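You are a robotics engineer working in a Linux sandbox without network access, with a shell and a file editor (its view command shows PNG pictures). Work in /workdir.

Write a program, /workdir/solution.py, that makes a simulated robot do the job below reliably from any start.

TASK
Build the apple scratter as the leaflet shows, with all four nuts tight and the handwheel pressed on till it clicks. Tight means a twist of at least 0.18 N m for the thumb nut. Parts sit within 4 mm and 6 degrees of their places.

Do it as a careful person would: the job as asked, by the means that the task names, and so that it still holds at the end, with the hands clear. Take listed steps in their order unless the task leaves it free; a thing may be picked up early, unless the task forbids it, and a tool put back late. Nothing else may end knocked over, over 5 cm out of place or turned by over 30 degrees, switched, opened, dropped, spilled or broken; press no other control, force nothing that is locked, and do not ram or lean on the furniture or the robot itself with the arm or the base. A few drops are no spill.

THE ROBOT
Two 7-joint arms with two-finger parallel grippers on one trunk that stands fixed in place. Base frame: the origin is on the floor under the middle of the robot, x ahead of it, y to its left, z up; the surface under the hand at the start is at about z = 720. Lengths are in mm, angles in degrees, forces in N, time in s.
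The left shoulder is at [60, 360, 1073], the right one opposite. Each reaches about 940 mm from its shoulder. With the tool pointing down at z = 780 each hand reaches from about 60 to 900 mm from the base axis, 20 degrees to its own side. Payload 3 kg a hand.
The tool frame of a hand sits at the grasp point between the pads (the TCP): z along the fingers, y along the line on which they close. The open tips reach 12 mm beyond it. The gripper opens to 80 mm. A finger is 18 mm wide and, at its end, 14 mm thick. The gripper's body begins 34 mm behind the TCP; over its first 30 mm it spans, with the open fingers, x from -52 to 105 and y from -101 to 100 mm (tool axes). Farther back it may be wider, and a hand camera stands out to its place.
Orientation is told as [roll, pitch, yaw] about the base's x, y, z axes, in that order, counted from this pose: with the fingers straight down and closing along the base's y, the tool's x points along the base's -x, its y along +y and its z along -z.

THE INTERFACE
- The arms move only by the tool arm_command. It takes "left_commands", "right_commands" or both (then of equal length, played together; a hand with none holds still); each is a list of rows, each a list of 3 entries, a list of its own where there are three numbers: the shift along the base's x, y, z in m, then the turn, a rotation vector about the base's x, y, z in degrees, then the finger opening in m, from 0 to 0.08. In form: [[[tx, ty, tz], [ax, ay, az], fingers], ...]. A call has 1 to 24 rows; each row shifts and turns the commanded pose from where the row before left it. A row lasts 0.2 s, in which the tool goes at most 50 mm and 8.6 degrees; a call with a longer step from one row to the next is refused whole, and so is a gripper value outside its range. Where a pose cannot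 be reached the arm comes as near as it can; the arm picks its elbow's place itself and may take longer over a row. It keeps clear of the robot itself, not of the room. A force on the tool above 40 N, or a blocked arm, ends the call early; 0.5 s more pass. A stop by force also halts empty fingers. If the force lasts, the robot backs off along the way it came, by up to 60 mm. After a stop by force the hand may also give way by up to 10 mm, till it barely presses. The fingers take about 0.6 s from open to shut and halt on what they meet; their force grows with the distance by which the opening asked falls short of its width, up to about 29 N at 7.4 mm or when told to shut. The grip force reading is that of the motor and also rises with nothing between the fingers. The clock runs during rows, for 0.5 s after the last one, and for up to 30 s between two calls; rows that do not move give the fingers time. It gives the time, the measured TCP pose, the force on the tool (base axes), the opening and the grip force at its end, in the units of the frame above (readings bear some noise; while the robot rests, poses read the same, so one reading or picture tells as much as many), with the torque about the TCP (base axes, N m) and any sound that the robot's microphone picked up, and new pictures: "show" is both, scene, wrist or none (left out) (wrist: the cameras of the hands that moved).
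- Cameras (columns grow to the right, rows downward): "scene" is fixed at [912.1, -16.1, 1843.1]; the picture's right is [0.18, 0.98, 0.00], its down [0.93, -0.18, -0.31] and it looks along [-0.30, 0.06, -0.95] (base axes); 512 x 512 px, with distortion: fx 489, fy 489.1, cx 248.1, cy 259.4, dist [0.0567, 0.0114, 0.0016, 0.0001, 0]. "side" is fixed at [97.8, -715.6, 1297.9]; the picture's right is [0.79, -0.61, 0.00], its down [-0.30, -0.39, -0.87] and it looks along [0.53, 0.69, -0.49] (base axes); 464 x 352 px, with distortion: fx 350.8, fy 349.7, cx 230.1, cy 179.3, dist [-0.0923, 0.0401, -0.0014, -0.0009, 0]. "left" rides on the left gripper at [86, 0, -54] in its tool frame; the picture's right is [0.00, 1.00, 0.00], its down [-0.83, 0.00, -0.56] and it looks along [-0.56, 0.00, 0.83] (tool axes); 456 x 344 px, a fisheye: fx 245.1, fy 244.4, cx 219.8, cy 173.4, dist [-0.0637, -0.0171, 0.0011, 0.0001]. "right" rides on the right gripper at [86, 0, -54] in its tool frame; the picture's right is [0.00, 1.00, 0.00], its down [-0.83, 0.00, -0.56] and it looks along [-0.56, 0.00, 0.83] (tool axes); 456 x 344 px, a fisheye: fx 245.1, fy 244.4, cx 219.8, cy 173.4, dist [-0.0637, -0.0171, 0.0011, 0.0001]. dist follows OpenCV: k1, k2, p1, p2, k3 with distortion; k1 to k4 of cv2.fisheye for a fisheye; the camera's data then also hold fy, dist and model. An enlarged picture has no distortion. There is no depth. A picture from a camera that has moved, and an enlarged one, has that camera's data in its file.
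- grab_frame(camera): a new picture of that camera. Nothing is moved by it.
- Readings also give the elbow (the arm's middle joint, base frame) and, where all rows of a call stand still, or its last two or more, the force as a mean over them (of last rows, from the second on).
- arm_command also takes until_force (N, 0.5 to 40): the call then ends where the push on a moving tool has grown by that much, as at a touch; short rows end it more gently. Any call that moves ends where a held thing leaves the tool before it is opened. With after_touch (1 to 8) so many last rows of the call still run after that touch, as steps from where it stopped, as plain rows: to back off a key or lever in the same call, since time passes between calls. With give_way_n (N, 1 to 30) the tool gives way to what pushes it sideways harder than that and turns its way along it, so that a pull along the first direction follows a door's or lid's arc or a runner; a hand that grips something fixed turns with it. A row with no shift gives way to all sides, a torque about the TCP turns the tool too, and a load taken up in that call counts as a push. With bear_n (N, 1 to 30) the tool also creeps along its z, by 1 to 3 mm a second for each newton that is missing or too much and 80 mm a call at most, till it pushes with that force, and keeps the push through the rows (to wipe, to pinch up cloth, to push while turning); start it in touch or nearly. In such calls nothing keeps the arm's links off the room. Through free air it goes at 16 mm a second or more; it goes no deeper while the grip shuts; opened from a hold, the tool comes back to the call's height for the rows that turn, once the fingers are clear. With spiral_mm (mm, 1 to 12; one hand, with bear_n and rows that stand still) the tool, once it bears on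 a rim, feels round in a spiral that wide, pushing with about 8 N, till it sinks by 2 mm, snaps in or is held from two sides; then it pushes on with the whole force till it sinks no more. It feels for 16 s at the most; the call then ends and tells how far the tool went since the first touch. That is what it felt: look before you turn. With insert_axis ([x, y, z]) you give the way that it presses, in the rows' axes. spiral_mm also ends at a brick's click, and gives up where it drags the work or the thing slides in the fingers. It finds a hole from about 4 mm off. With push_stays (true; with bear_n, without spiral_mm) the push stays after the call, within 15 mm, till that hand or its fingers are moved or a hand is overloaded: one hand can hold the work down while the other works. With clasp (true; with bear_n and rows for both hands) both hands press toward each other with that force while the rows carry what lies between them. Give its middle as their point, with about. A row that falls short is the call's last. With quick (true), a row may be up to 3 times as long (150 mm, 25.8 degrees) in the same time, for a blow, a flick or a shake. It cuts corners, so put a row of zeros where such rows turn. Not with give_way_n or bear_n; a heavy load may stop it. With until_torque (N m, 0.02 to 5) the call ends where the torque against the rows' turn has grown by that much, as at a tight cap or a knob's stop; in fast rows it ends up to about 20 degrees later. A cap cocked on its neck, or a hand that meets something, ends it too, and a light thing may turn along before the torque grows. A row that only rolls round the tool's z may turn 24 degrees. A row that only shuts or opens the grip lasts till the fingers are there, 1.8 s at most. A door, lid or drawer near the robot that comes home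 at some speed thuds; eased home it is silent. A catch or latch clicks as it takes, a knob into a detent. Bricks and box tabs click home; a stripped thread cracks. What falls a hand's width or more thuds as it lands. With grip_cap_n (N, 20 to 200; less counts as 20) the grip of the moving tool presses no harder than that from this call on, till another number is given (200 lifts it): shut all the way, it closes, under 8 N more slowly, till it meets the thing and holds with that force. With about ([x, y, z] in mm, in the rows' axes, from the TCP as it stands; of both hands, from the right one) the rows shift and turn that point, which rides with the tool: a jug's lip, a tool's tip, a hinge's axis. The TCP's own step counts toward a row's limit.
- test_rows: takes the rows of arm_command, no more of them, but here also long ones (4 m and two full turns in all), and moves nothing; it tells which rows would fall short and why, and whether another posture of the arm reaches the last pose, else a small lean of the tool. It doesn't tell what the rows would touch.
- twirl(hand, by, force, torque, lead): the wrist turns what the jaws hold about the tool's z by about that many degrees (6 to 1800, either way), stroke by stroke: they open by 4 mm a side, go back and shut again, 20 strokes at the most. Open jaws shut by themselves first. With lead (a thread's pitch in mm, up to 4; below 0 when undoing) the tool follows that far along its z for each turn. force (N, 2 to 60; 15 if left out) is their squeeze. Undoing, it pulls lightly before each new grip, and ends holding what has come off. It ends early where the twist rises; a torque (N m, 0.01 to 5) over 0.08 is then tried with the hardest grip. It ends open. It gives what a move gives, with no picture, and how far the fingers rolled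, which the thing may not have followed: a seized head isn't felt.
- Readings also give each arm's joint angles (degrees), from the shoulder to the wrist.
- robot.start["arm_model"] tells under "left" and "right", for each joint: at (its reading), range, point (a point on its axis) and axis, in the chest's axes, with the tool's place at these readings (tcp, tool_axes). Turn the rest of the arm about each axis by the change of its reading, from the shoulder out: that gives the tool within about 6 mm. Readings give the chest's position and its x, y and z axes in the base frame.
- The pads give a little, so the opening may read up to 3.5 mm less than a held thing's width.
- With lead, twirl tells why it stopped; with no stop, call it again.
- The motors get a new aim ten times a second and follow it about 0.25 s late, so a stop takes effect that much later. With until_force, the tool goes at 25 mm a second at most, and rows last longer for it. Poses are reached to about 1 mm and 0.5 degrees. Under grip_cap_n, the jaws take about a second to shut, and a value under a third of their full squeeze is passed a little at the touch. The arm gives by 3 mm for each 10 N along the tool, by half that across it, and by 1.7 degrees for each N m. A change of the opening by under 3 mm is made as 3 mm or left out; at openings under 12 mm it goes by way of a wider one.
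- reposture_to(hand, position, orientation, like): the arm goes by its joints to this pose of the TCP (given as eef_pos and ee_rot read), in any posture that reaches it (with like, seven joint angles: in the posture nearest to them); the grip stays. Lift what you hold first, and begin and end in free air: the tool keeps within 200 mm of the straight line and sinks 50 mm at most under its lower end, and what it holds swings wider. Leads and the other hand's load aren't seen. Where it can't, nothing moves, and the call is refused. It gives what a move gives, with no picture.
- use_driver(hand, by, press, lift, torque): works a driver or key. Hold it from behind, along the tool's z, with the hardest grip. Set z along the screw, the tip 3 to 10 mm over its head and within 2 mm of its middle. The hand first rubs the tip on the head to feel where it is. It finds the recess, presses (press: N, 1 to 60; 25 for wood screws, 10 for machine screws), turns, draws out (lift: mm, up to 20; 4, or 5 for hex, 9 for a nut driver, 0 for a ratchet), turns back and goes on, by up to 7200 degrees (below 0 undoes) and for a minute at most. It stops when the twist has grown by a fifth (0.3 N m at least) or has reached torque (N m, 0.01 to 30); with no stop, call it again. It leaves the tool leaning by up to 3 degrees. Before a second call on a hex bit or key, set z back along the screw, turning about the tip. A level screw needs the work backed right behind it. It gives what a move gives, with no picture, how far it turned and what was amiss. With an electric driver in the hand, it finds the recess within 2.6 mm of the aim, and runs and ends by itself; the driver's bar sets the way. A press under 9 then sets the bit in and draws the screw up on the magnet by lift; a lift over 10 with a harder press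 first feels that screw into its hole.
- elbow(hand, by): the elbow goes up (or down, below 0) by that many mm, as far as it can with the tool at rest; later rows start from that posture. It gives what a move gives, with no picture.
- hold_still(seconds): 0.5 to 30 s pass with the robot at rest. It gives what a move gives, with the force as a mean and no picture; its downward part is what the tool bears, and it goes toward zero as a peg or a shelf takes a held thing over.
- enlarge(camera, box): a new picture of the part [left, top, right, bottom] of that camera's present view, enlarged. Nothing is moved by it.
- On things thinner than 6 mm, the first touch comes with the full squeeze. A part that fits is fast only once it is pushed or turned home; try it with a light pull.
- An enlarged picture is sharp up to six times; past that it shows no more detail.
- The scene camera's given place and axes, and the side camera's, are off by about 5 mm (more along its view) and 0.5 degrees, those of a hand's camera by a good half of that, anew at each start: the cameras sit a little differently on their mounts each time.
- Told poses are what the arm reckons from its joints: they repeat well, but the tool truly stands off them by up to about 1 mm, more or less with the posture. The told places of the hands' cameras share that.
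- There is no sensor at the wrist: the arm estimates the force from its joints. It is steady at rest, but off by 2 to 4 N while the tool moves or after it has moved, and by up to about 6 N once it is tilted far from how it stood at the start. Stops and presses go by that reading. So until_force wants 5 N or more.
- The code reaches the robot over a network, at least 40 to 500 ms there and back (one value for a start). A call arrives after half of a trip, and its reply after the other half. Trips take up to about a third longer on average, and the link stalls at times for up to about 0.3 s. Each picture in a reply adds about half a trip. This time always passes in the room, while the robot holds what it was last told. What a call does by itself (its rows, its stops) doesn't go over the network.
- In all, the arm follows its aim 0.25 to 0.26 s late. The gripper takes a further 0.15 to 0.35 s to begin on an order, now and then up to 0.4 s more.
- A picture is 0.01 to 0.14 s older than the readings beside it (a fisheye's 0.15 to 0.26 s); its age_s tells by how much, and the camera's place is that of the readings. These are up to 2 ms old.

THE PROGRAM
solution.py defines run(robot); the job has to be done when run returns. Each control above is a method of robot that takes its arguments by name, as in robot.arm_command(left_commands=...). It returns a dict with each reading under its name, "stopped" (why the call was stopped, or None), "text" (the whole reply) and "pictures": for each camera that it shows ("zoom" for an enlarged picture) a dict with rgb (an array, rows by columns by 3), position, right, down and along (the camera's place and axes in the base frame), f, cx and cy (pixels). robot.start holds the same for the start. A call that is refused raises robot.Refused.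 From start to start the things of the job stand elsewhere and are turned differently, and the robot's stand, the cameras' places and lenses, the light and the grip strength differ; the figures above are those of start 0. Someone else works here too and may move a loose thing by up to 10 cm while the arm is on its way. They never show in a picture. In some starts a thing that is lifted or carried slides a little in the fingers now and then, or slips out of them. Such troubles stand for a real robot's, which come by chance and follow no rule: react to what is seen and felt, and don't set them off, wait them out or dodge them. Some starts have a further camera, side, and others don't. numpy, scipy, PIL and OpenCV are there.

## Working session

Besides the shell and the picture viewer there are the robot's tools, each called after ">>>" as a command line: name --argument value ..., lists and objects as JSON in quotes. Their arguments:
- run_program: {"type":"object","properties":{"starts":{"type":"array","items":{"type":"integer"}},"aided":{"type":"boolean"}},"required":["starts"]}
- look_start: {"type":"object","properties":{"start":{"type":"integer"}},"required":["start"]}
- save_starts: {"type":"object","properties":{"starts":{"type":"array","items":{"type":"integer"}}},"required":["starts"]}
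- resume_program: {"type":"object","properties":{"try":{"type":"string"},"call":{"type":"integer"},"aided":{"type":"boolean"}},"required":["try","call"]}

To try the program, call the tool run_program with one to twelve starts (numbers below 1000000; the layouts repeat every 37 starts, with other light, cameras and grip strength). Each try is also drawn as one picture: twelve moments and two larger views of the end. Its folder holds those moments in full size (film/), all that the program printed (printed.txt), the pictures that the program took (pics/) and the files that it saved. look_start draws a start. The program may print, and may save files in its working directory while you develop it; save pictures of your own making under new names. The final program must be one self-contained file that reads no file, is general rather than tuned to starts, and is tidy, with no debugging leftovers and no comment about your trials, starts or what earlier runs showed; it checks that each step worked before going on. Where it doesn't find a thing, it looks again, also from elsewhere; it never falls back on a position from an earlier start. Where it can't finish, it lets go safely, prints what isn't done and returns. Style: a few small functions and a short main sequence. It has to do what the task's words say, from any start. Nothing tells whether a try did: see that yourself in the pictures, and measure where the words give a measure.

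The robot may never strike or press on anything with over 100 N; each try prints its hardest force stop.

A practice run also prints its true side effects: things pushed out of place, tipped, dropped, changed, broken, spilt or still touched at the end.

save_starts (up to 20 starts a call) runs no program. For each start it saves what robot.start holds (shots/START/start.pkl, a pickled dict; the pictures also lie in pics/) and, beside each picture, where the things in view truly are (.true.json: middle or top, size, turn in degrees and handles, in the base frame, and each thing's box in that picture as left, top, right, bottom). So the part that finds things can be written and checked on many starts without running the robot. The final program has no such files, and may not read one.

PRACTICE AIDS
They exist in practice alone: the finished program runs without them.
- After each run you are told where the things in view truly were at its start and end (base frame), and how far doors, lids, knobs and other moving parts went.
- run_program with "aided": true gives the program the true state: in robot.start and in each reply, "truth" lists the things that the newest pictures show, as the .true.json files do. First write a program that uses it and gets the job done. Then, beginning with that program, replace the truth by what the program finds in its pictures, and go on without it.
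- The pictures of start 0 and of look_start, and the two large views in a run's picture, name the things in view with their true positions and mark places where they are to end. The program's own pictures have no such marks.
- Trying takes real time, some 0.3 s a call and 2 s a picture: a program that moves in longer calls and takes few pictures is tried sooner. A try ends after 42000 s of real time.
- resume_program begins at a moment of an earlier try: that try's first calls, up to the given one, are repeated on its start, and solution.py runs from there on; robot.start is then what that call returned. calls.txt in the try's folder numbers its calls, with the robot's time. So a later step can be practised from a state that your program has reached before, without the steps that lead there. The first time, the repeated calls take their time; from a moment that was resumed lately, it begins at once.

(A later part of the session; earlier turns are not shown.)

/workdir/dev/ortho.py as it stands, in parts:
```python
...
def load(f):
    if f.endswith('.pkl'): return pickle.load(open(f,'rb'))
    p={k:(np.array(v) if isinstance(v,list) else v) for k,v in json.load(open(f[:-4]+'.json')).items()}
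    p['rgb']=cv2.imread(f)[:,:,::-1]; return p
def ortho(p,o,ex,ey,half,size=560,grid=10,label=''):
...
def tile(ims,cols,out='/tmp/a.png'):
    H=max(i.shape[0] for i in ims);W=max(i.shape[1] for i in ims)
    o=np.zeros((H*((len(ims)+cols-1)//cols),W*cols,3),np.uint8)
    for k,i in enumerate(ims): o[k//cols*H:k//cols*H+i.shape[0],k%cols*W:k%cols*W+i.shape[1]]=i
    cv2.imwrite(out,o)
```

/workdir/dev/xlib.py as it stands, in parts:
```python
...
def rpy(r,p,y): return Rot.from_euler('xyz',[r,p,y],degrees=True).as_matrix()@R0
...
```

View /tmp/a.png

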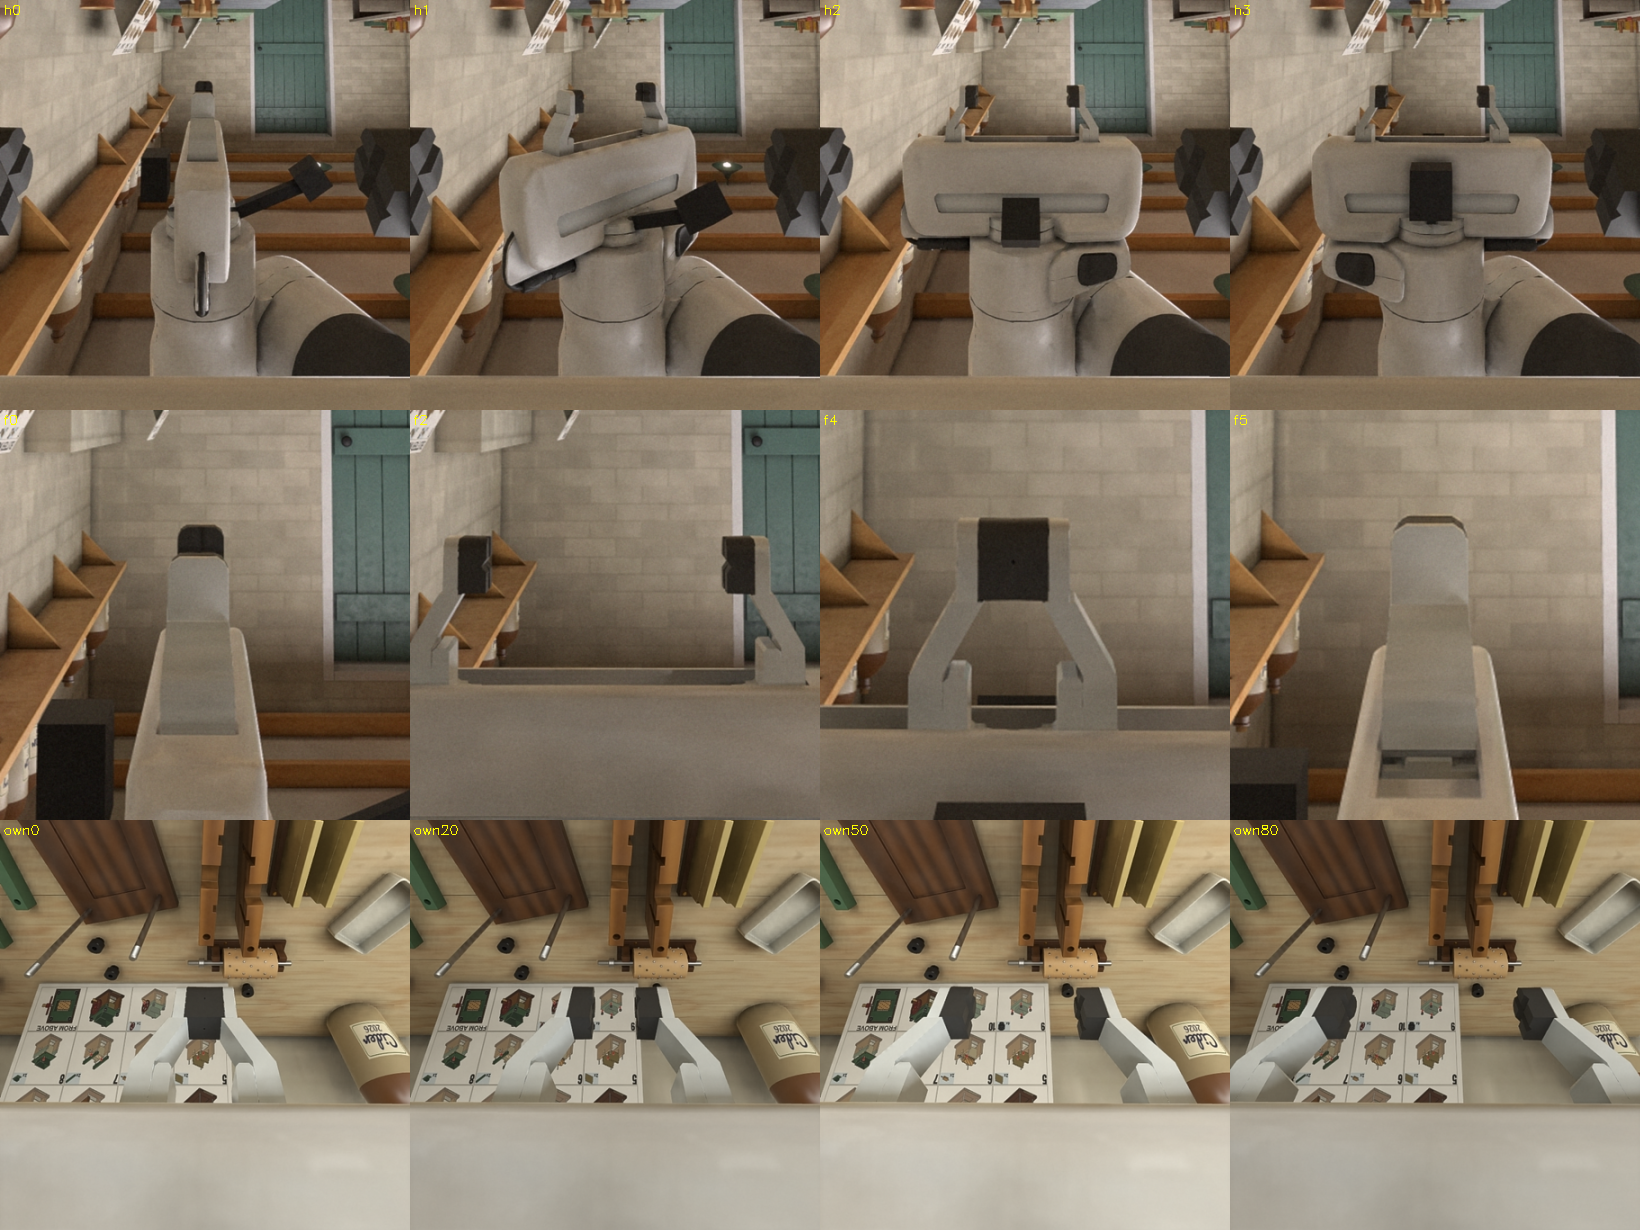

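```bash
cd /workdir; cat > /tmp/m1.py <<'E'
import sys; sys.path.insert(0,'/workdir/dev')
from ortho import *
R='/workdir/runs/005_start1/'
L=lambda n: load(R+n+'.pkl'); Z=np.array([0,0,1.]); lg=L('log')
def T(n): return lg[n]
ims=[]
p,Q=T('h0'); ims.append(ortho(L('h0'),p+[0,0,40],Q[:,0],Z,120,label='x-z, origin 40 above TCP'))
p,Q=T('h2'); ims.append(ortho(L('h2'),p+[0,0,40]+Q[:,0]*86,Q[:,1],Z,120,label='y-z at x=86'))
p,Q=T('h3'); ims.append(ortho(L('h3'),p+[0,0,40]-Q[:,0]*45,Q[:,1],Z,120,label='y-z at x=-45'))
p,Q=T('h2'); ims.append(ortho(L('f2'),p+Q[:,0]*0,Q[:,1],Z,70,grid=5,label='open'))
p,Q=T('f4'); ims.append(ortho(L('f4'),p-Q[:,0]*8,Q[:,1],Z,45,grid=5,label='shut'))
p,Q=T('f5'); ims.append(ortho(L('f5'),p-Q[:,1]*10,Q[:,0],Z,45,grid=5,label='side'))
tile(ims,3)
E
python3 /tmp/m1.py
```

```text
(no output)
```

View /tmp/a.png

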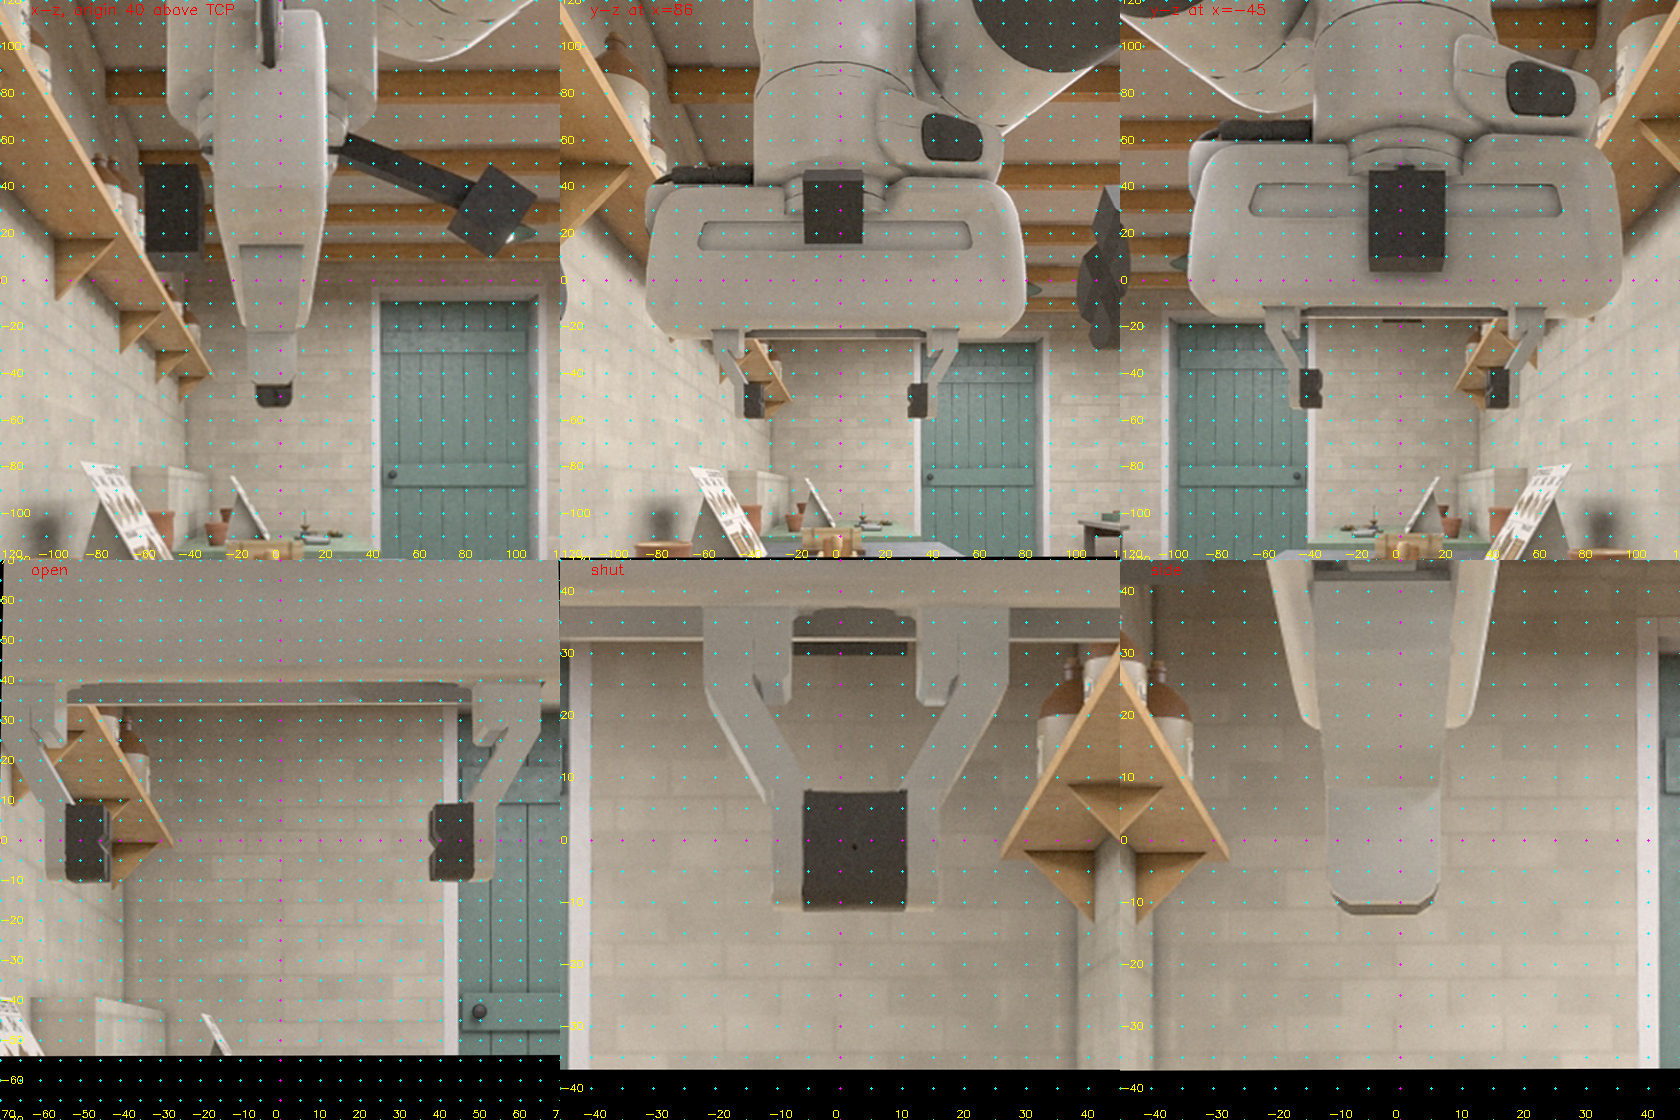

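```bash
cd /workdir; cat > /tmp/t.py <<'E'
import json,glob,numpy as np
for i in range(37):
    seen={}
    for f in glob.glob(f'shots/{i}/pics/*.true.json'):
        for t in json.load(open(f))['things']: seen[(t['name'],tuple(t['centre']))]=t
    out=[]
    for (n,c),t in seen.items():
        dl,dr=np.hypot(c[0]-60,c[1]-360),np.hypot(c[0]-60,c[1]+360)
        if min(dl,dr)>770: out.append(f"{n.split()[-1]}({c[0]:.0f},{c[1]:.0f})={min(dl,dr):.0f}")
        if n=='scratter base': b=(c[0],c[1],t['yaw'])
    ck=[(t['centre'][:2],t['yaw']) for t in seen.values() if t['name']=='oak cheek']
    print(i,b,ck,' '.join(out))
E
python3 /tmp/t.py
cat > dev/e4.py <<'E'
def run(robot):
    rng=np.random.default_rng(0)
    h='left'
    r=robot.start
    cp=np.array(r[h+'_eef_pos']); cR=rpy(*r[h+'_ee_rot'])
    Z=[[0,0,0],[0,0,0],0.08]
    def rows(d,w,n): return [[(np.array(d)/n/1000).tolist(),(np.array(w)/n).tolist(),0.08]]*n
    def err(r): 
        return np.r_[np.array(r[h+'_eef_pos'])-cp,Rot.from_matrix(rpy(*r[h+'_ee_rot'])@cR.T).as_rotvec(degrees=True)].round(2)
    def go(rs): return robot.arm_command(left_commands=rs)
    for k in range(5):
        goal=np.array([rng.uniform(480,700),rng.uniform(0,150),1000]); yaw=rng.uniform(-20,20)
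        R=rpy(0,0,yaw); w=Rot.from_matrix(R@cR.T).as_rotvec(degrees=True)
        r=go(rows(goal-cp,w,8)+[Z]*2); cp=goal; cR=R
        print('arrive',err(r))
        for j in range(2):
            r=go(rows([0,0,-20],[0,0,0],4)+[Z]); cp=cp+[0,0,-20]; print('  down slow',err(r))
        for j in range(2):
            r=go(rows([0,0,10],[0,0,0],1)+rows([0,0,-10],[0,0,0],5)+[Z]); print('  up down',err(r))
        for j in range(2):
            rs=[]; prev=np.zeros(6)
            for a in [1,-0.8,0.6,-0.4,0.25,-0.12,0]:
                v=a*np.array([2,2,0,0.5,0.5,1]); rs+=rows((v-prev)[:3],(v-prev)[3:],1); prev=v
            r=go(rs+[Z]); print('  dither',err(r))
        tot=np.zeros(6)
        for j in range(4):
            e=err(r); r=go(rows(-e[:3],-e[3:],1)+[Z]); tot-=e; print('  correct',err(r))
        r=go(rows([0,0,-10],[0,0,0],4)+[Z]); cp=cp+[0,0,-10]; print('  down slow',err(r))
        r=go(rows(-tot[:3],-tot[3:],1))
E
cat dev/xlib.py dev/e4.py > solution.py
```

```text
0 (624.0, 48.0, -102.0) [([566.0, 181.0], -93.0), ([571.0, 238.0], 90.0)] nut(786,-3)=809 nut(790,-60)=789 nut(786,98)=772
1 (550.0, 1.0, -78.0) [([555.0, 154.0], -93.0), ([575.0, 206.0], 92.0)] nut(849,239)=798 nut(794,-46)=798
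2 (517.0, 21.0, -95.0) [([559.0, 154.0], -90.0), ([575.0, 200.0], 88.0)] 
3 (621.0, 11.0, -92.0) [([611.0, 141.0], -90.0), ([611.0, 201.0], 86.0)] nut(847,-44)=848 nut(829,31)=836 nut(793,-70)=788
4 (632.0, 49.0, -92.0) [([538.0, 188.0], -93.0), ([573.0, 251.0], 81.0)] nut(833,-97)=817 nut(826,-9)=843 nut(792,66)=789
5 (616.0, 113.0, -99.0) [([632.0, 247.0], -83.0), ([618.0, 306.0], 85.0)] bush(787,7)=808 nut(848,174)=810 nut(865,-53)=862
6 (590.0, -46.0, -87.0) [([513.0, 86.0], -89.0), ([571.0, 167.0], 89.0)] rail(791,-59)=791 nut(807,151)=776
7 (629.0, 19.0, -87.0) [([613.0, 153.0], -88.0), ([638.0, 202.0], 91.0)] bush(819,-34)=826 nut(796,40)=803 nut(794,-91)=782
8 (592.0, -74.0, -92.0) [([578.0, 65.0], -79.0), ([589.0, 163.0], 95.0)] 
9 (577.0, 115.0, -91.0) [([593.0, 242.0], -94.0), ([571.0, 294.0], 94.0)] 
10 (561.0, -35.0, -89.0) [([594.0, 83.0], -87.0), ([593.0, 157.0], 85.0)] nut(800,-25)=812
11 (512.0, 4.0, 77.0) [([605.0, 147.0], -93.0), ([598.0, 211.0], 83.0)] nut(771,-11)=792 nut(810,-121)=787
12 (609.0, -43.0, -85.0) [([561.0, 86.0], -84.0), ([632.0, 149.0], 93.0)] 
13 (626.0, 111.0, -92.0) [([582.0, 233.0], -92.0), ([554.0, 299.0], 81.0)] nut(809,-7)=828
14 (597.0, 52.0, -88.0) [([612.0, 203.0], -89.0), ([675.0, 250.0], 88.0)] bush(850,-262)=796 drum(841,259)=788 nut(812,18)=826 nut(864,-139)=834
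15 (667.0, 72.0, -94.0) [([655.0, 199.0], -95.0), ([645.0, 255.0], 90.0)] drum(841,259)=788 nut(874,43)=874 nut(796,-111)=777 nut(819,-177)=781
16 (384.0, -56.0, -114.0) [([572.0, 100.0], -87.0), ([583.0, 160.0], 90.0)] nut(833,219)=786 nut(772,18)=790
17 (601.0, -8.0, -83.0) [([620.0, 118.0], -88.0), ([643.0, 182.0], 96.0)] nut(846,-114)=824
18 (641.0, 106.0, -93.0) [([626.0, 253.0], -89.0), ([645.0, 297.0], 90.0)] bush(787,10)=807 nut(787,106)=770
19 (562.0, 54.0, -85.0) [([585.0, 184.0], -96.0), ([557.0, 260.0], 92.0)] 
20 (628.0, 40.0, -95.0) [([557.0, 189.0], -93.0), ([486.0, 241.0], 91.0)] nut(802,-39)=808 nut(781,60)=781
21 (585.0, -100.0, -90.0) [([563.0, 23.0], -80.0), ([535.0, 107.0], 95.0)] 
22 (537.0, -54.0, -86.0) [([584.0, 67.0], -92.0), ([536.0, 137.0], 108.0)] nut(888,217)=840 nut(809,-23)=821
23 (655.0, -7.0, -90.0) [([610.0, 111.0], -91.0), ([642.0, 201.0], 83.0)] nut(817,-13)=833 nut(836,-64)=831
24 (583.0, 75.0, -90.0) [([564.0, 192.0], -89.0), ([520.0, 251.0], 91.0)] nut(751,9)=775
25 (637.0, -40.0, -91.0) [([584.0, 79.0], -95.0), ([549.0, 151.0], 81.0)] nut(853,-242)=802 nut(881,222)=833
26 (683.0, -38.0, -91.0) [([593.0, 86.0], -97.0), ([648.0, 164.0], 92.0)] drum(841,159)=806 nut(834,-25)=843 nut(829,-163)=794 nut(914,249)=861
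27 (526.0, -100.0, -86.0) [([506.0, 34.0], -83.0), ([567.0, 110.0], 97.0)] nut(808,22)=821
28 (600.0, 53.0, -92.0) [([505.0, 180.0], -86.0), ([559.0, 253.0], 75.0)] nut(808,112)=788 nut(792,-16)=809 nut(806,42)=811
29 (586.0, 37.0, -84.0) [([488.0, 187.0], -100.0), ([596.0, 258.0], 89.0)] nut(775,-69)=772
30 (585.0, 0.0, -90.0) [([579.0, 142.0], -87.0), ([555.0, 212.0], 92.0)] nut(774,15)=793 nut(775,-32)=787
31 (583.0, -4.0, -82.0) [([571.0, 142.0], -80.0), ([587.0, 200.0], 87.0)] rail(854,-378)=794 nut(770,24)=785
32 (541.0, -81.0, -95.0) [([510.0, 38.0], -90.0), ([595.0, 101.0], 97.0)] nut(790,-90)=778
33 (686.0, -37.0, -89.0) [([679.0, 79.0], -90.0), ([695.0, 132.0], 85.0)] drum(841,159)=806 nut(813,-151)=781 nut(838,-15)=851 nut(867,-84)=853 nut(819,-220)=772
34 (578.0, -34.0, -88.0) [([511.0, 101.0], -94.0), ([586.0, 163.0], 88.0)] nut(806,-40)=812
35 (618.0, -46.0, -85.0) [([597.0, 83.0], -87.0), ([577.0, 152.0], 101.0)] 
36 (614.0, -2.0, -84.0) [([476.0, 148.0], -93.0), ([586.0, 212.0], 92.0)] nut(794,-72)=788
```

>>> run_program --starts '[1]' --aided true

```text
start 1: the program ran to its end; ended at 103 s after 65 calls; force stops 0; side effects: none; picture: runs/006_start1/film.png
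truly, at the start (base frame, mm): scratter base middle [550.0, 1.0, 801.0], turned -78.0 degrees; pulp dish middle [655.0, 433.0, 735.0], turned -121.0 degrees; oak cheek middle [555.0, 154.0, 770.0], turned -93.0 degrees; top rail middle [546.0, -150.0, 731.0], turned -90.0 degrees; bronze bush middle [355.0, -71.0, 733.0], turned -122.0 degrees; oak cheek middle [575.0, 206.0, 770.0], turned 92.0 degrees; top rail middle [628.0, -227.0, 731.0], turned -94.0 degrees; bronze bush middle [486.0, -286.0, 733.0], turned -120.0 degrees; breast board middle [550.0, 300.0, 768.0], turned 0.0 degrees; breast board middle [550.0, 260.0, 768.0], turned 0.0 degrees; studded drum middle [741.0, 209.0, 758.0], turned 180.0 degrees; green hopper middle [525.0, -425.0, 751.0], turned 89.0 degrees; thumb nut middle [721.0, -57.0, 731.0], turned -161.0 degrees; thumb nut middle [849.0, 239.0, 731.0], turned -64.0 degrees; thumb nut middle [589.0, -292.0, 731.0], turned -79.0 degrees; thumb nut middle [794.0, -46.0, 731.0], turned -93.0 degrees
truly, at the end (base frame, mm): scratter base middle [550.0, 1.0, 801.0], turned -78.0 degrees; pulp dish middle [655.0, 433.0, 735.0], turned -121.0 degrees; oak cheek middle [555.0, 154.0, 770.0], turned -93.0 degrees; top rail middle [546.0, -150.0, 731.0], turned -90.0 degrees; bronze bush middle [355.0, -71.0, 733.0], turned -122.0 degrees; oak cheek middle [575.0, 206.0, 770.0], turned 92.0 degrees; top rail middle [628.0, -227.0, 731.0], turned -94.0 degrees; bronze bush middle [486.0, -286.0, 733.0], turned -120.0 degrees; breast board middle [550.0, 300.0, 768.0], turned 0.0 degrees; breast board middle [550.0, 260.0, 768.0], turned 0.0 degrees; studded drum middle [741.0, 209.0, 758.0], turned 180.0 degrees; green hopper middle [525.0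, -425.0, 751.0], turned 89.0 degrees; thumb nut middle [721.0, -57.0, 731.0], turned -161.0 degrees; thumb nut middle [849.0, 239.0, 731.0], turned -64.0 degrees; thumb nut middle [589.0, -292.0, 731.0], turned -79.0 degrees; thumb nut middle [794.0, -46.0, 731.0], turned -93.0 degrees
correct [-0.13  0.43 -0.1  -0.44 -0.06  0.06]
  correct [-0.03  0.13  0.1   0.13  0.06  0.06]
  correct [ 0.27 -0.27  0.1   0.13  0.06 -0.44]
  down slow [ 0.37 -0.37 -0.1   0.03  0.09 -0.44]
arrive [-1.24  0.21 -0.5  -0.25  0.13 -0.01]
  down slow [-0.64 -0.29 -0.7  -0.28  0.23 -0.11]
  down slow [-0.94 -0.19  0.   -0.25  0.14 -0.11]
  up down [-1.14 -0.09 -0.2  -0.25  0.14 -0.11]
  up down [-1.14 -0.09 -0.5  -0.25  0.14 -0.11]
  dither [-1.34  0.01 -0.4   0.12 -0.07  0.19]
  dither [-1.34 -0.29 -0.6  -0.03  0.1  -0.01]
  correct [ 0.26 -0.29  0.8  -0.03  0.1  -0.01]
  correct [-0.04  1.01 -0.4  -0.03  0.1  -0.01]
  correct [ 0.06 -0.19 -0.3   0.11 -0.38 -0.11]
  correct [ 0.16 -0.19 -0.3  -0.03  0.1  -0.01]
  down slow [ 0.06 -0.29  0.1  -0.03  0.1  -0.01]
arrive [-1.66 -0.62 -0.6  -0.01  0.2  -0.24]
  down slow [-1.36 -0.22 -0.7   0.09  0.2  -0.25]
  down slow [-1.26 -0.32 -0.6  -0.01  0.2  -0.24]
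  up down [-1.36 -0.12 -0.5  -0.01  0.2  -0.24]
  up down [-1.26 -0.02 -0.5  -0.01  0.2  -0.24]
  dither [-1.46  0.08 -0.7  -0.    0.1  -0.14]
  dither [-1.26 -0.52 -0.4  -0.    0.1  -0.14]
  correct [-0.26 -0.22 -0.3  -0.    0.1  -0.14]
  correct [ 0.24  0.08  0.6   0.11 -0.2   0.26]
  correct [ 0.24 -0.02 -0.7   0.11 -0.2   0.26]
  correct [-0.26 -0.22 -0.5  -0.01  0.3  -0.24]
  down slow [-0.16 -0.12  0.1  -0.01  0.3  -0.24]
arrive [-1.42 -0.38 -0.9   0.16  0.15 -0.01]
  down slow [-1.72 -0.48 -1.7   0.16  0.15 -0.01]
  down slow [-1.32 -0.68 -1.1   0.16  0.15 -0.01]
  up down [-1.42 -0.78 -0.8   0.16  0.15 -0.01]
  up down [-1.42 -0.88 -0.9   0.16  0.15  0.09]
  dither [-1.52 -0.78 -1.2  -0.13 -0.06 -0.11]
  dither [-1.32 -0.98 -1.1   0.26  0.12 -0.01]
  correct [-0.12  0.42  0.   -0.22 -0.03 -0.01]
  correct [-0.32  0.42  0.1  -0.22 -0.03 -0.01]
  correct [-0.12 -0.68  0.3   0.26  0.12 -0.01]
  correct [-0.22  0.32  0.3   0.26  0.12 -0.01]
  down slow [ 0.38  0.52  0.    0.26  0.12 -0.01]
arrive [-1.93 -1.14 -1.6   0.3   0.05 -0.09]
  down slow [-1.43 -0.64 -1.5   0.28  0.15 -0.19]
  down slow [-0.93 -0.94 -1.7   0.3   0.05 -0.19]
  up down [-0.93 -0.84 -1.5   0.3   0.05 -0.19]
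  up down [-1.03 -0.84 -1.5   0.3   0.05 -0.19]
  dither [-1.43 -0.44 -1.5   0.1   0.02  0.01]
  dither [-1.33 -0.74 -1.3   0.1   0.02 -0.09]
  correct [-0.43 -0.44 -0.2   0.1   0.02 -0.09]
  correct [ 0.47 -0.24 -0.5   0.1   0.02 -0.09]
  correct [ 0.47  0.16  1.   -0.28 -0.15  0.21]
  correct [-0.73  0.56 -0.5   0.3   0.05  0.21]
  down slow [-0.53  0.36 -0.4   0.3   0.05  0.21]
```

```bash
cd /workdir; R=$(ls -d runs/* | tail -1); head -40 $R/printed.txt | cut -c1-900
```

```text
arrive [-0.83 -0.27 -0.4  -0.09 -0.28 -0.04]
  down slow [-0.53 -0.07 -0.1  -0.19 -0.25  0.06]
  down slow [-0.93 -0.57  0.   -0.06 -0.19 -0.04]
  up down [-0.83 -0.67  0.5  -0.16 -0.16 -0.04]
  up down [-0.73 -0.77  0.   -0.16 -0.16 -0.04]
  dither [-0.63 -0.47  0.2   0.03  0.09 -0.14]
  dither [-1.03 -0.37  0.3   0.13  0.06  0.06]
  correct [0.07 0.13 0.   0.13 0.06 0.06]
  correct [-0.13  0.43 -0.1  -0.44 -0.06  0.06]
  correct [-0.03  0.13  0.1   0.13  0.06  0.06]
  correct [ 0.27 -0.27  0.1   0.13  0.06 -0.44]
  down slow [ 0.37 -0.37 -0.1   0.03  0.09 -0.44]
arrive [-1.24  0.21 -0.5  -0.25  0.13 -0.01]
  down slow [-0.64 -0.29 -0.7  -0.28  0.23 -0.11]
  down slow [-0.94 -0.19  0.   -0.25  0.14 -0.11]
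  up down [-1.14 -0.09 -0.2  -0.25  0.14 -0.11]
  up down [-1.14 -0.09 -0.5  -0.25  0.14 -0.11]
  dither [-1.34  0.01 -0.4   0.12 -0.07  0.19]
  dither [-1.34 -0.29 -0.6  -0.03  0.1  -0.01]
  correct [ 0.26 -0.29  0.8  -0.03  0.1  -0.01]
  correct [-0.04  1.01 -0.4  -0.03  0.1  -0.01]
  correct [ 0.06 -0.19 -0.3   0.11 -0.38 -0.11]
  correct [ 0.16 -0.19 -0.3  -0.03  0.1  -0.01]
  down slow [ 0.06 -0.29  0.1  -0.03  0.1  -0.01]
arrive [-1.66 -0.62 -0.6  -0.01  0.2  -0.24]
  down slow [-1.36 -0.22 -0.7   0.09  0.2  -0.25]
  down slow [-1.26 -0.32 -0.6  -0.01  0.2  -0.24]
  up down [-1.36 -0.12 -0.5  -0.01  0.2  -0.24]
  up down [-1.26 -0.02 -0.5  -0.01  0.2  -0.24]
  dither [-1.46  0.08 -0.7  -0.    0.1  -0.14]
  dither [-1.26 -0.52 -0.4  -0.    0.1  -0.14]
  correct [-0.26 -0.22 -0.3  -0.    0.1  -0.14]
  correct [ 0.24  0.08  0.6   0.11 -0.2   0.26]
  correct [ 0.24 -0.02 -0.7   0.11 -0.2   0.26]
  correct [-0.26 -0.22 -0.5  -0.01  0.3  -0.24]
  down slow [-0.16 -0.12  0.1  -0.01  0.3  -0.24]
arrive [-1.42 -0.38 -0.9   0.16  0.15 -0.01]
  down slow [-1.72 -0.48 -1.7   0.16  0.15 -0.01]
  down slow [-1.32 -0.68 -1.1   0.16  0.15 -0.01]
  up down [-1.42 -0.78 -0.8   0.16  0.15 -0.01]
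```

```bash
cd /workdir; cat > /tmp/t.py <<'E'
import pickle,numpy as np,sys
sys.path.insert(0,'dev')
from xlib import *
A=[]
for i in range(37):
    s=pickle.load(open(f'shots/{i}/start.pkl','rb'))
    for h in('left','right'):
        p=s['pictures'][h]; R=rpy(*s[h+'_ee_rot'])
        A.append(np.r_[R.T@(p['position']-s[h+'_eef_pos']),R.T@p['along'],R.T@p['right'],p['f'],p['fy'],p['cx'],p['cy'],p['dist']])
A=np.array(A); np.set_printoptions(suppress=True,precision=4,linewidth=200)
print(A.mean(0)); print(A.std(0)); print(np.degrees(np.arctan2(-A[:,3].mean(),A[:,5].mean())))
import cv2
ims=[]
for i in [0,4,11,15,16,21,26,33]:
    ims.append(cv2.imread(f'shots/{i}/pics/000_side.png'))
cv2.imwrite('/tmp/a.png',np.vstack([np.hstack(ims[:4]),np.hstack(ims[4:])]))
E
python3 /tmp/t.py
```

```text
[ 86.2637   0.1376 -54.5486  -0.5626   0.       0.8267   0.0001   1.       0.     245.1    244.4    219.8    173.4     -0.0637  -0.0171   0.0011   0.0001]
[0.7868 0.7322 0.2407 0.0007 0.001  0.0005 0.0012 0.     0.001  0.     0.     0.     0.     0.     0.     0.     0.    ]
34.235548746430545
```

View /tmp/a.png

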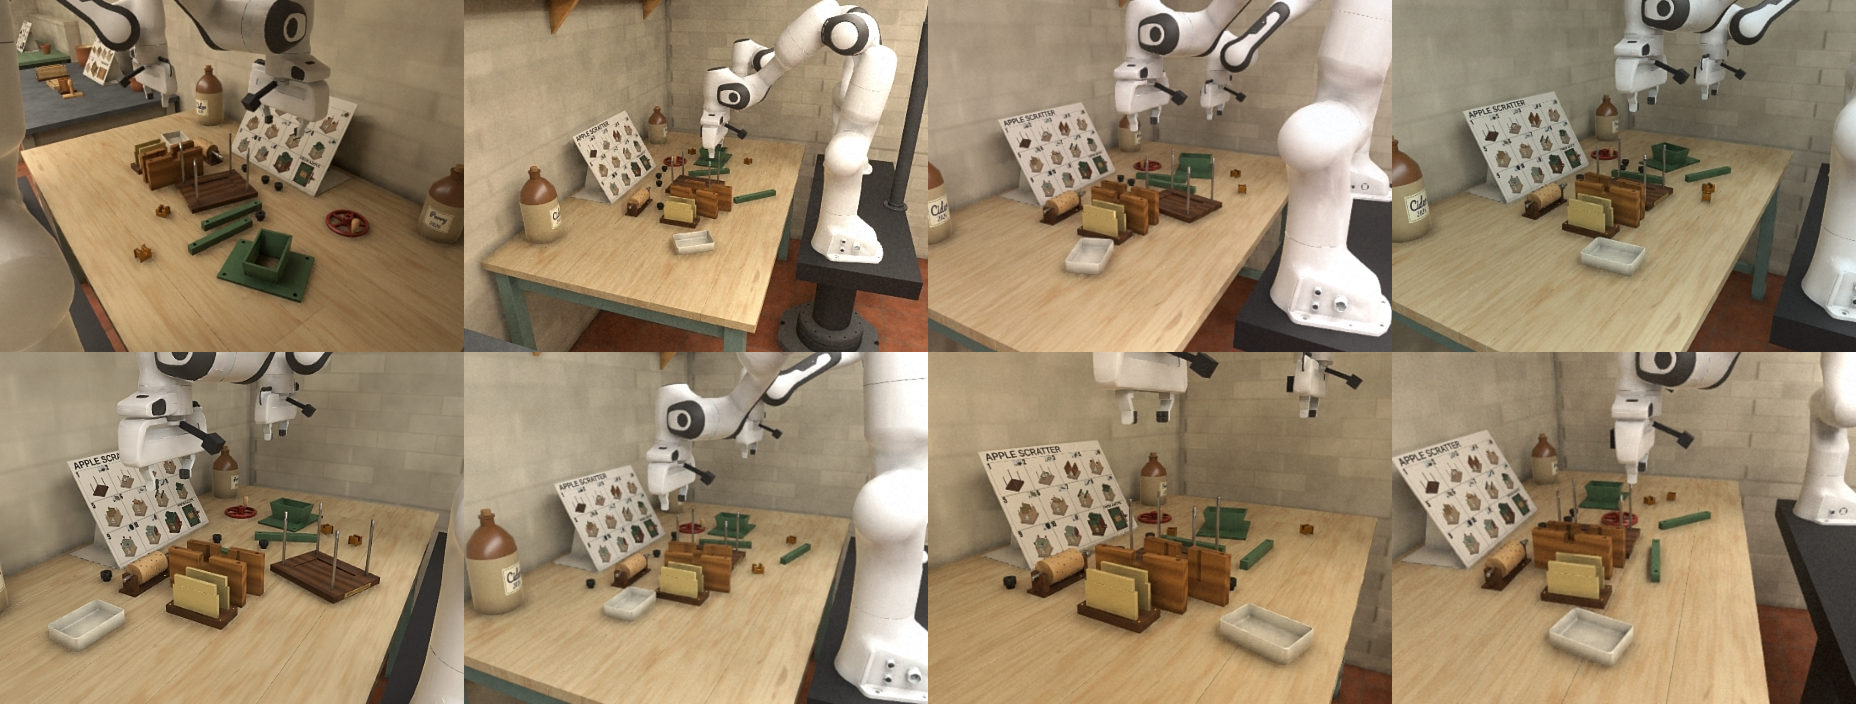

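```bash
cd /workdir; cat > dev/a_geo.py <<'E'
"""Builds the apple scratter of the leaflet. Lengths are in mm, angles in degrees, poses are 4 x 4 matrices."""
import itertools

import cv2
import numpy as np
from scipy.spatial import ConvexHull
from scipy.spatial.transform import Rotation

TABLE = 720.0
HANDS = ('left', 'right')
EX, EY, EZ = np.eye(3)


class Trouble(Exception):
    """A step did not work."""


# ---------------------------------------------------------------- poses

def pose(x=0, y=0, z=0, roll=0, pitch=0, yaw=0):
    m = np.eye(4)
    m[:3, :3] = Rotation.from_euler('xyz', [roll, pitch, yaw], degrees=True).as_matrix()
    m[:3, 3] = x, y, z
    return m


def inv(m):
    return np.linalg.inv(m)


def carry(m, points):
    return np.asarray(points, float) @ m[:3, :3].T + m[:3, 3]


def unit(v):
    return v / (np.linalg.norm(v, axis=-1, keepdims=True) + 1e-12)


def nudge(step):
    """The pose that shifts by step[:3] and turns by the rotation vector step[3:]."""
    m = pose(*step[:3])
    m[:3, :3] = Rotation.from_rotvec(step[3:], degrees=True).as_matrix()
    return m


def as_step(m):
    return np.r_[m[:3, 3], Rotation.from_matrix(m[:3, :3]).as_rotvec(degrees=True)]


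def heading(m):
    return np.degrees(np.arctan2(m[1, 0], m[0, 0]))


def tilt(m):
    return np.degrees(np.arccos(np.clip(m[2, 2], -1, 1)))


def raised(m, height):
    return pose(z=height) @ m


DOWN = pose(pitch=180)
MOUNT = pose(86.3, 0, -54.5, pitch=-34.23) @ pose(yaw=90)
E
cat > dev/b_shape.py <<'E'


# ---------------------------------------------------------------- shapes

class Shape:
    """Convex solids, and points along their edges with the edge's direction, its two faces and its radius."""

    def __init__(self, bevel=0.6, spacing=3.0):
        self.bevel, self.spacing = bevel, spacing
        self.hulls, self.rows = [], []

    def along(self, a, b):
        n = max(1, round(np.linalg.norm(b - a) / self.spacing))
        return a + np.outer((np.arange(n) + 0.5) / n, b - a)

    def add(self, points, direction, face_a, face_b, radius):
        parts = [np.broadcast_to(v, points.shape) for v in (points, direction, face_a, face_b)]
        self.rows.append(np.c_[tuple(parts) + (np.full(len(points), radius),)])

    def solid(self, corners, edges=True):
        hull = ConvexHull(corners)
        self.hulls.append(hull)
        for i, j in itertools.combinations(range(len(hull.simplices)), 2) if edges else ():
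            ends = np.intersect1d(hull.simplices[i], hull.simplices[j])
            a, b = hull.equations[[i, j], :3]
            if len(ends) == 2 and a @ b < 0.9:
                p, q = hull.points[ends]
                self.add(self.along(p, q), unit(q - p), a, b, self.bevel)
        return self

    def box(self, x, y, z, mirror='', edges=True):
        corners = np.array(list(itertools.product(x, y, z)), float)
        for sx, sy in itertools.product((1, -1)[:1 + ('x' in mirror)], (1, -1)[:1 + ('y' in mirror)]):
            self.solid(corners * [sx, sy, 1], edges)
        return self

    def ring(self, centre, axis, radius, hole=False):
        """The rim of a round end face that looks along axis, or of a hole in such a face."""
        u = unit(np.cross(axis, EY + 0.3 * EX))
        a = np.linspace(0, 2 * np.pi, max(20, round(2 * np.pi * radius / self.spacing)), endpoint=False)
        out = np.outer(np.cos(a), u) + np.outer(np.sin(a), np.cross(axis, u))
        self.add(centre + radius * out, np.cross(axis, out), axis, -out if hole else out, self.bevel)
        return centre + radius * out

    def rod(self, a, b, radius):
        a, b = np.array(a, float), np.array(b, float)
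        axis = unit(b - a)
        rims = [self.ring(a, -axis, radius), self.ring(b, axis, radius)]
        keep = np.linspace(0, len(rims[0]), 12, endpoint=False).astype(int)
        self.solid(np.vstack([rims[0][keep], rims[0][keep] + b - a]), edges=False)
        for side in (1, -1):
            self.add(self.along(a, b), side * axis, 0, 0, radius)
        return self

    def holes(self, places, z, radius):
        for x, y in places:
            self.ring(np.array([x, y, z]), EZ, radius, hole=True)
        return self

    def done(self):
        """Drops the edge points that lie buried or on a seam between two solids."""
        planes = [np.unique(h.equations.round(5), axis=0) for h in self.hulls]
        most = max(map(len, planes))
        self.planes = np.array([np.vstack([p] + [p[:1]] * (most - len(p))) for p in planes], np.float32)
        self.corners = np.vstack([h.points for h in self.hulls])
        self.centre = (self.corners.min(0) + self.corners.max(0)) / 2
        self.size = np.linalg.norm(self.corners - self.centre, axis=1).max()
        rows = np.vstack(self.rows)
        p, a, b = rows[:, :3], rows[:, 6:9], rows[:, 9:12]
        covered = [self.distance(p + 0.3 * d) < 0 for d in (a - b, b - a, a + b)]
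        bore = self.distance(p - 0.3 * a + b) < -0.2
        self.rows = rows[~(covered[0] & ~bore | covered[1] & ~bore | covered[2]) | ~a.any(1) | bore & self.is_hole(rows)]
        return self

    def distance(self, points):
        """How far the points lie outside the shape, at least (inside: below zero)."""
        return (np.float32(points) @ self.planes[..., :3].transpose(0, 2, 1) + self.planes[:, None, :, 3]).max(2).min(0)
E
echo
```

```text
(no output)
```

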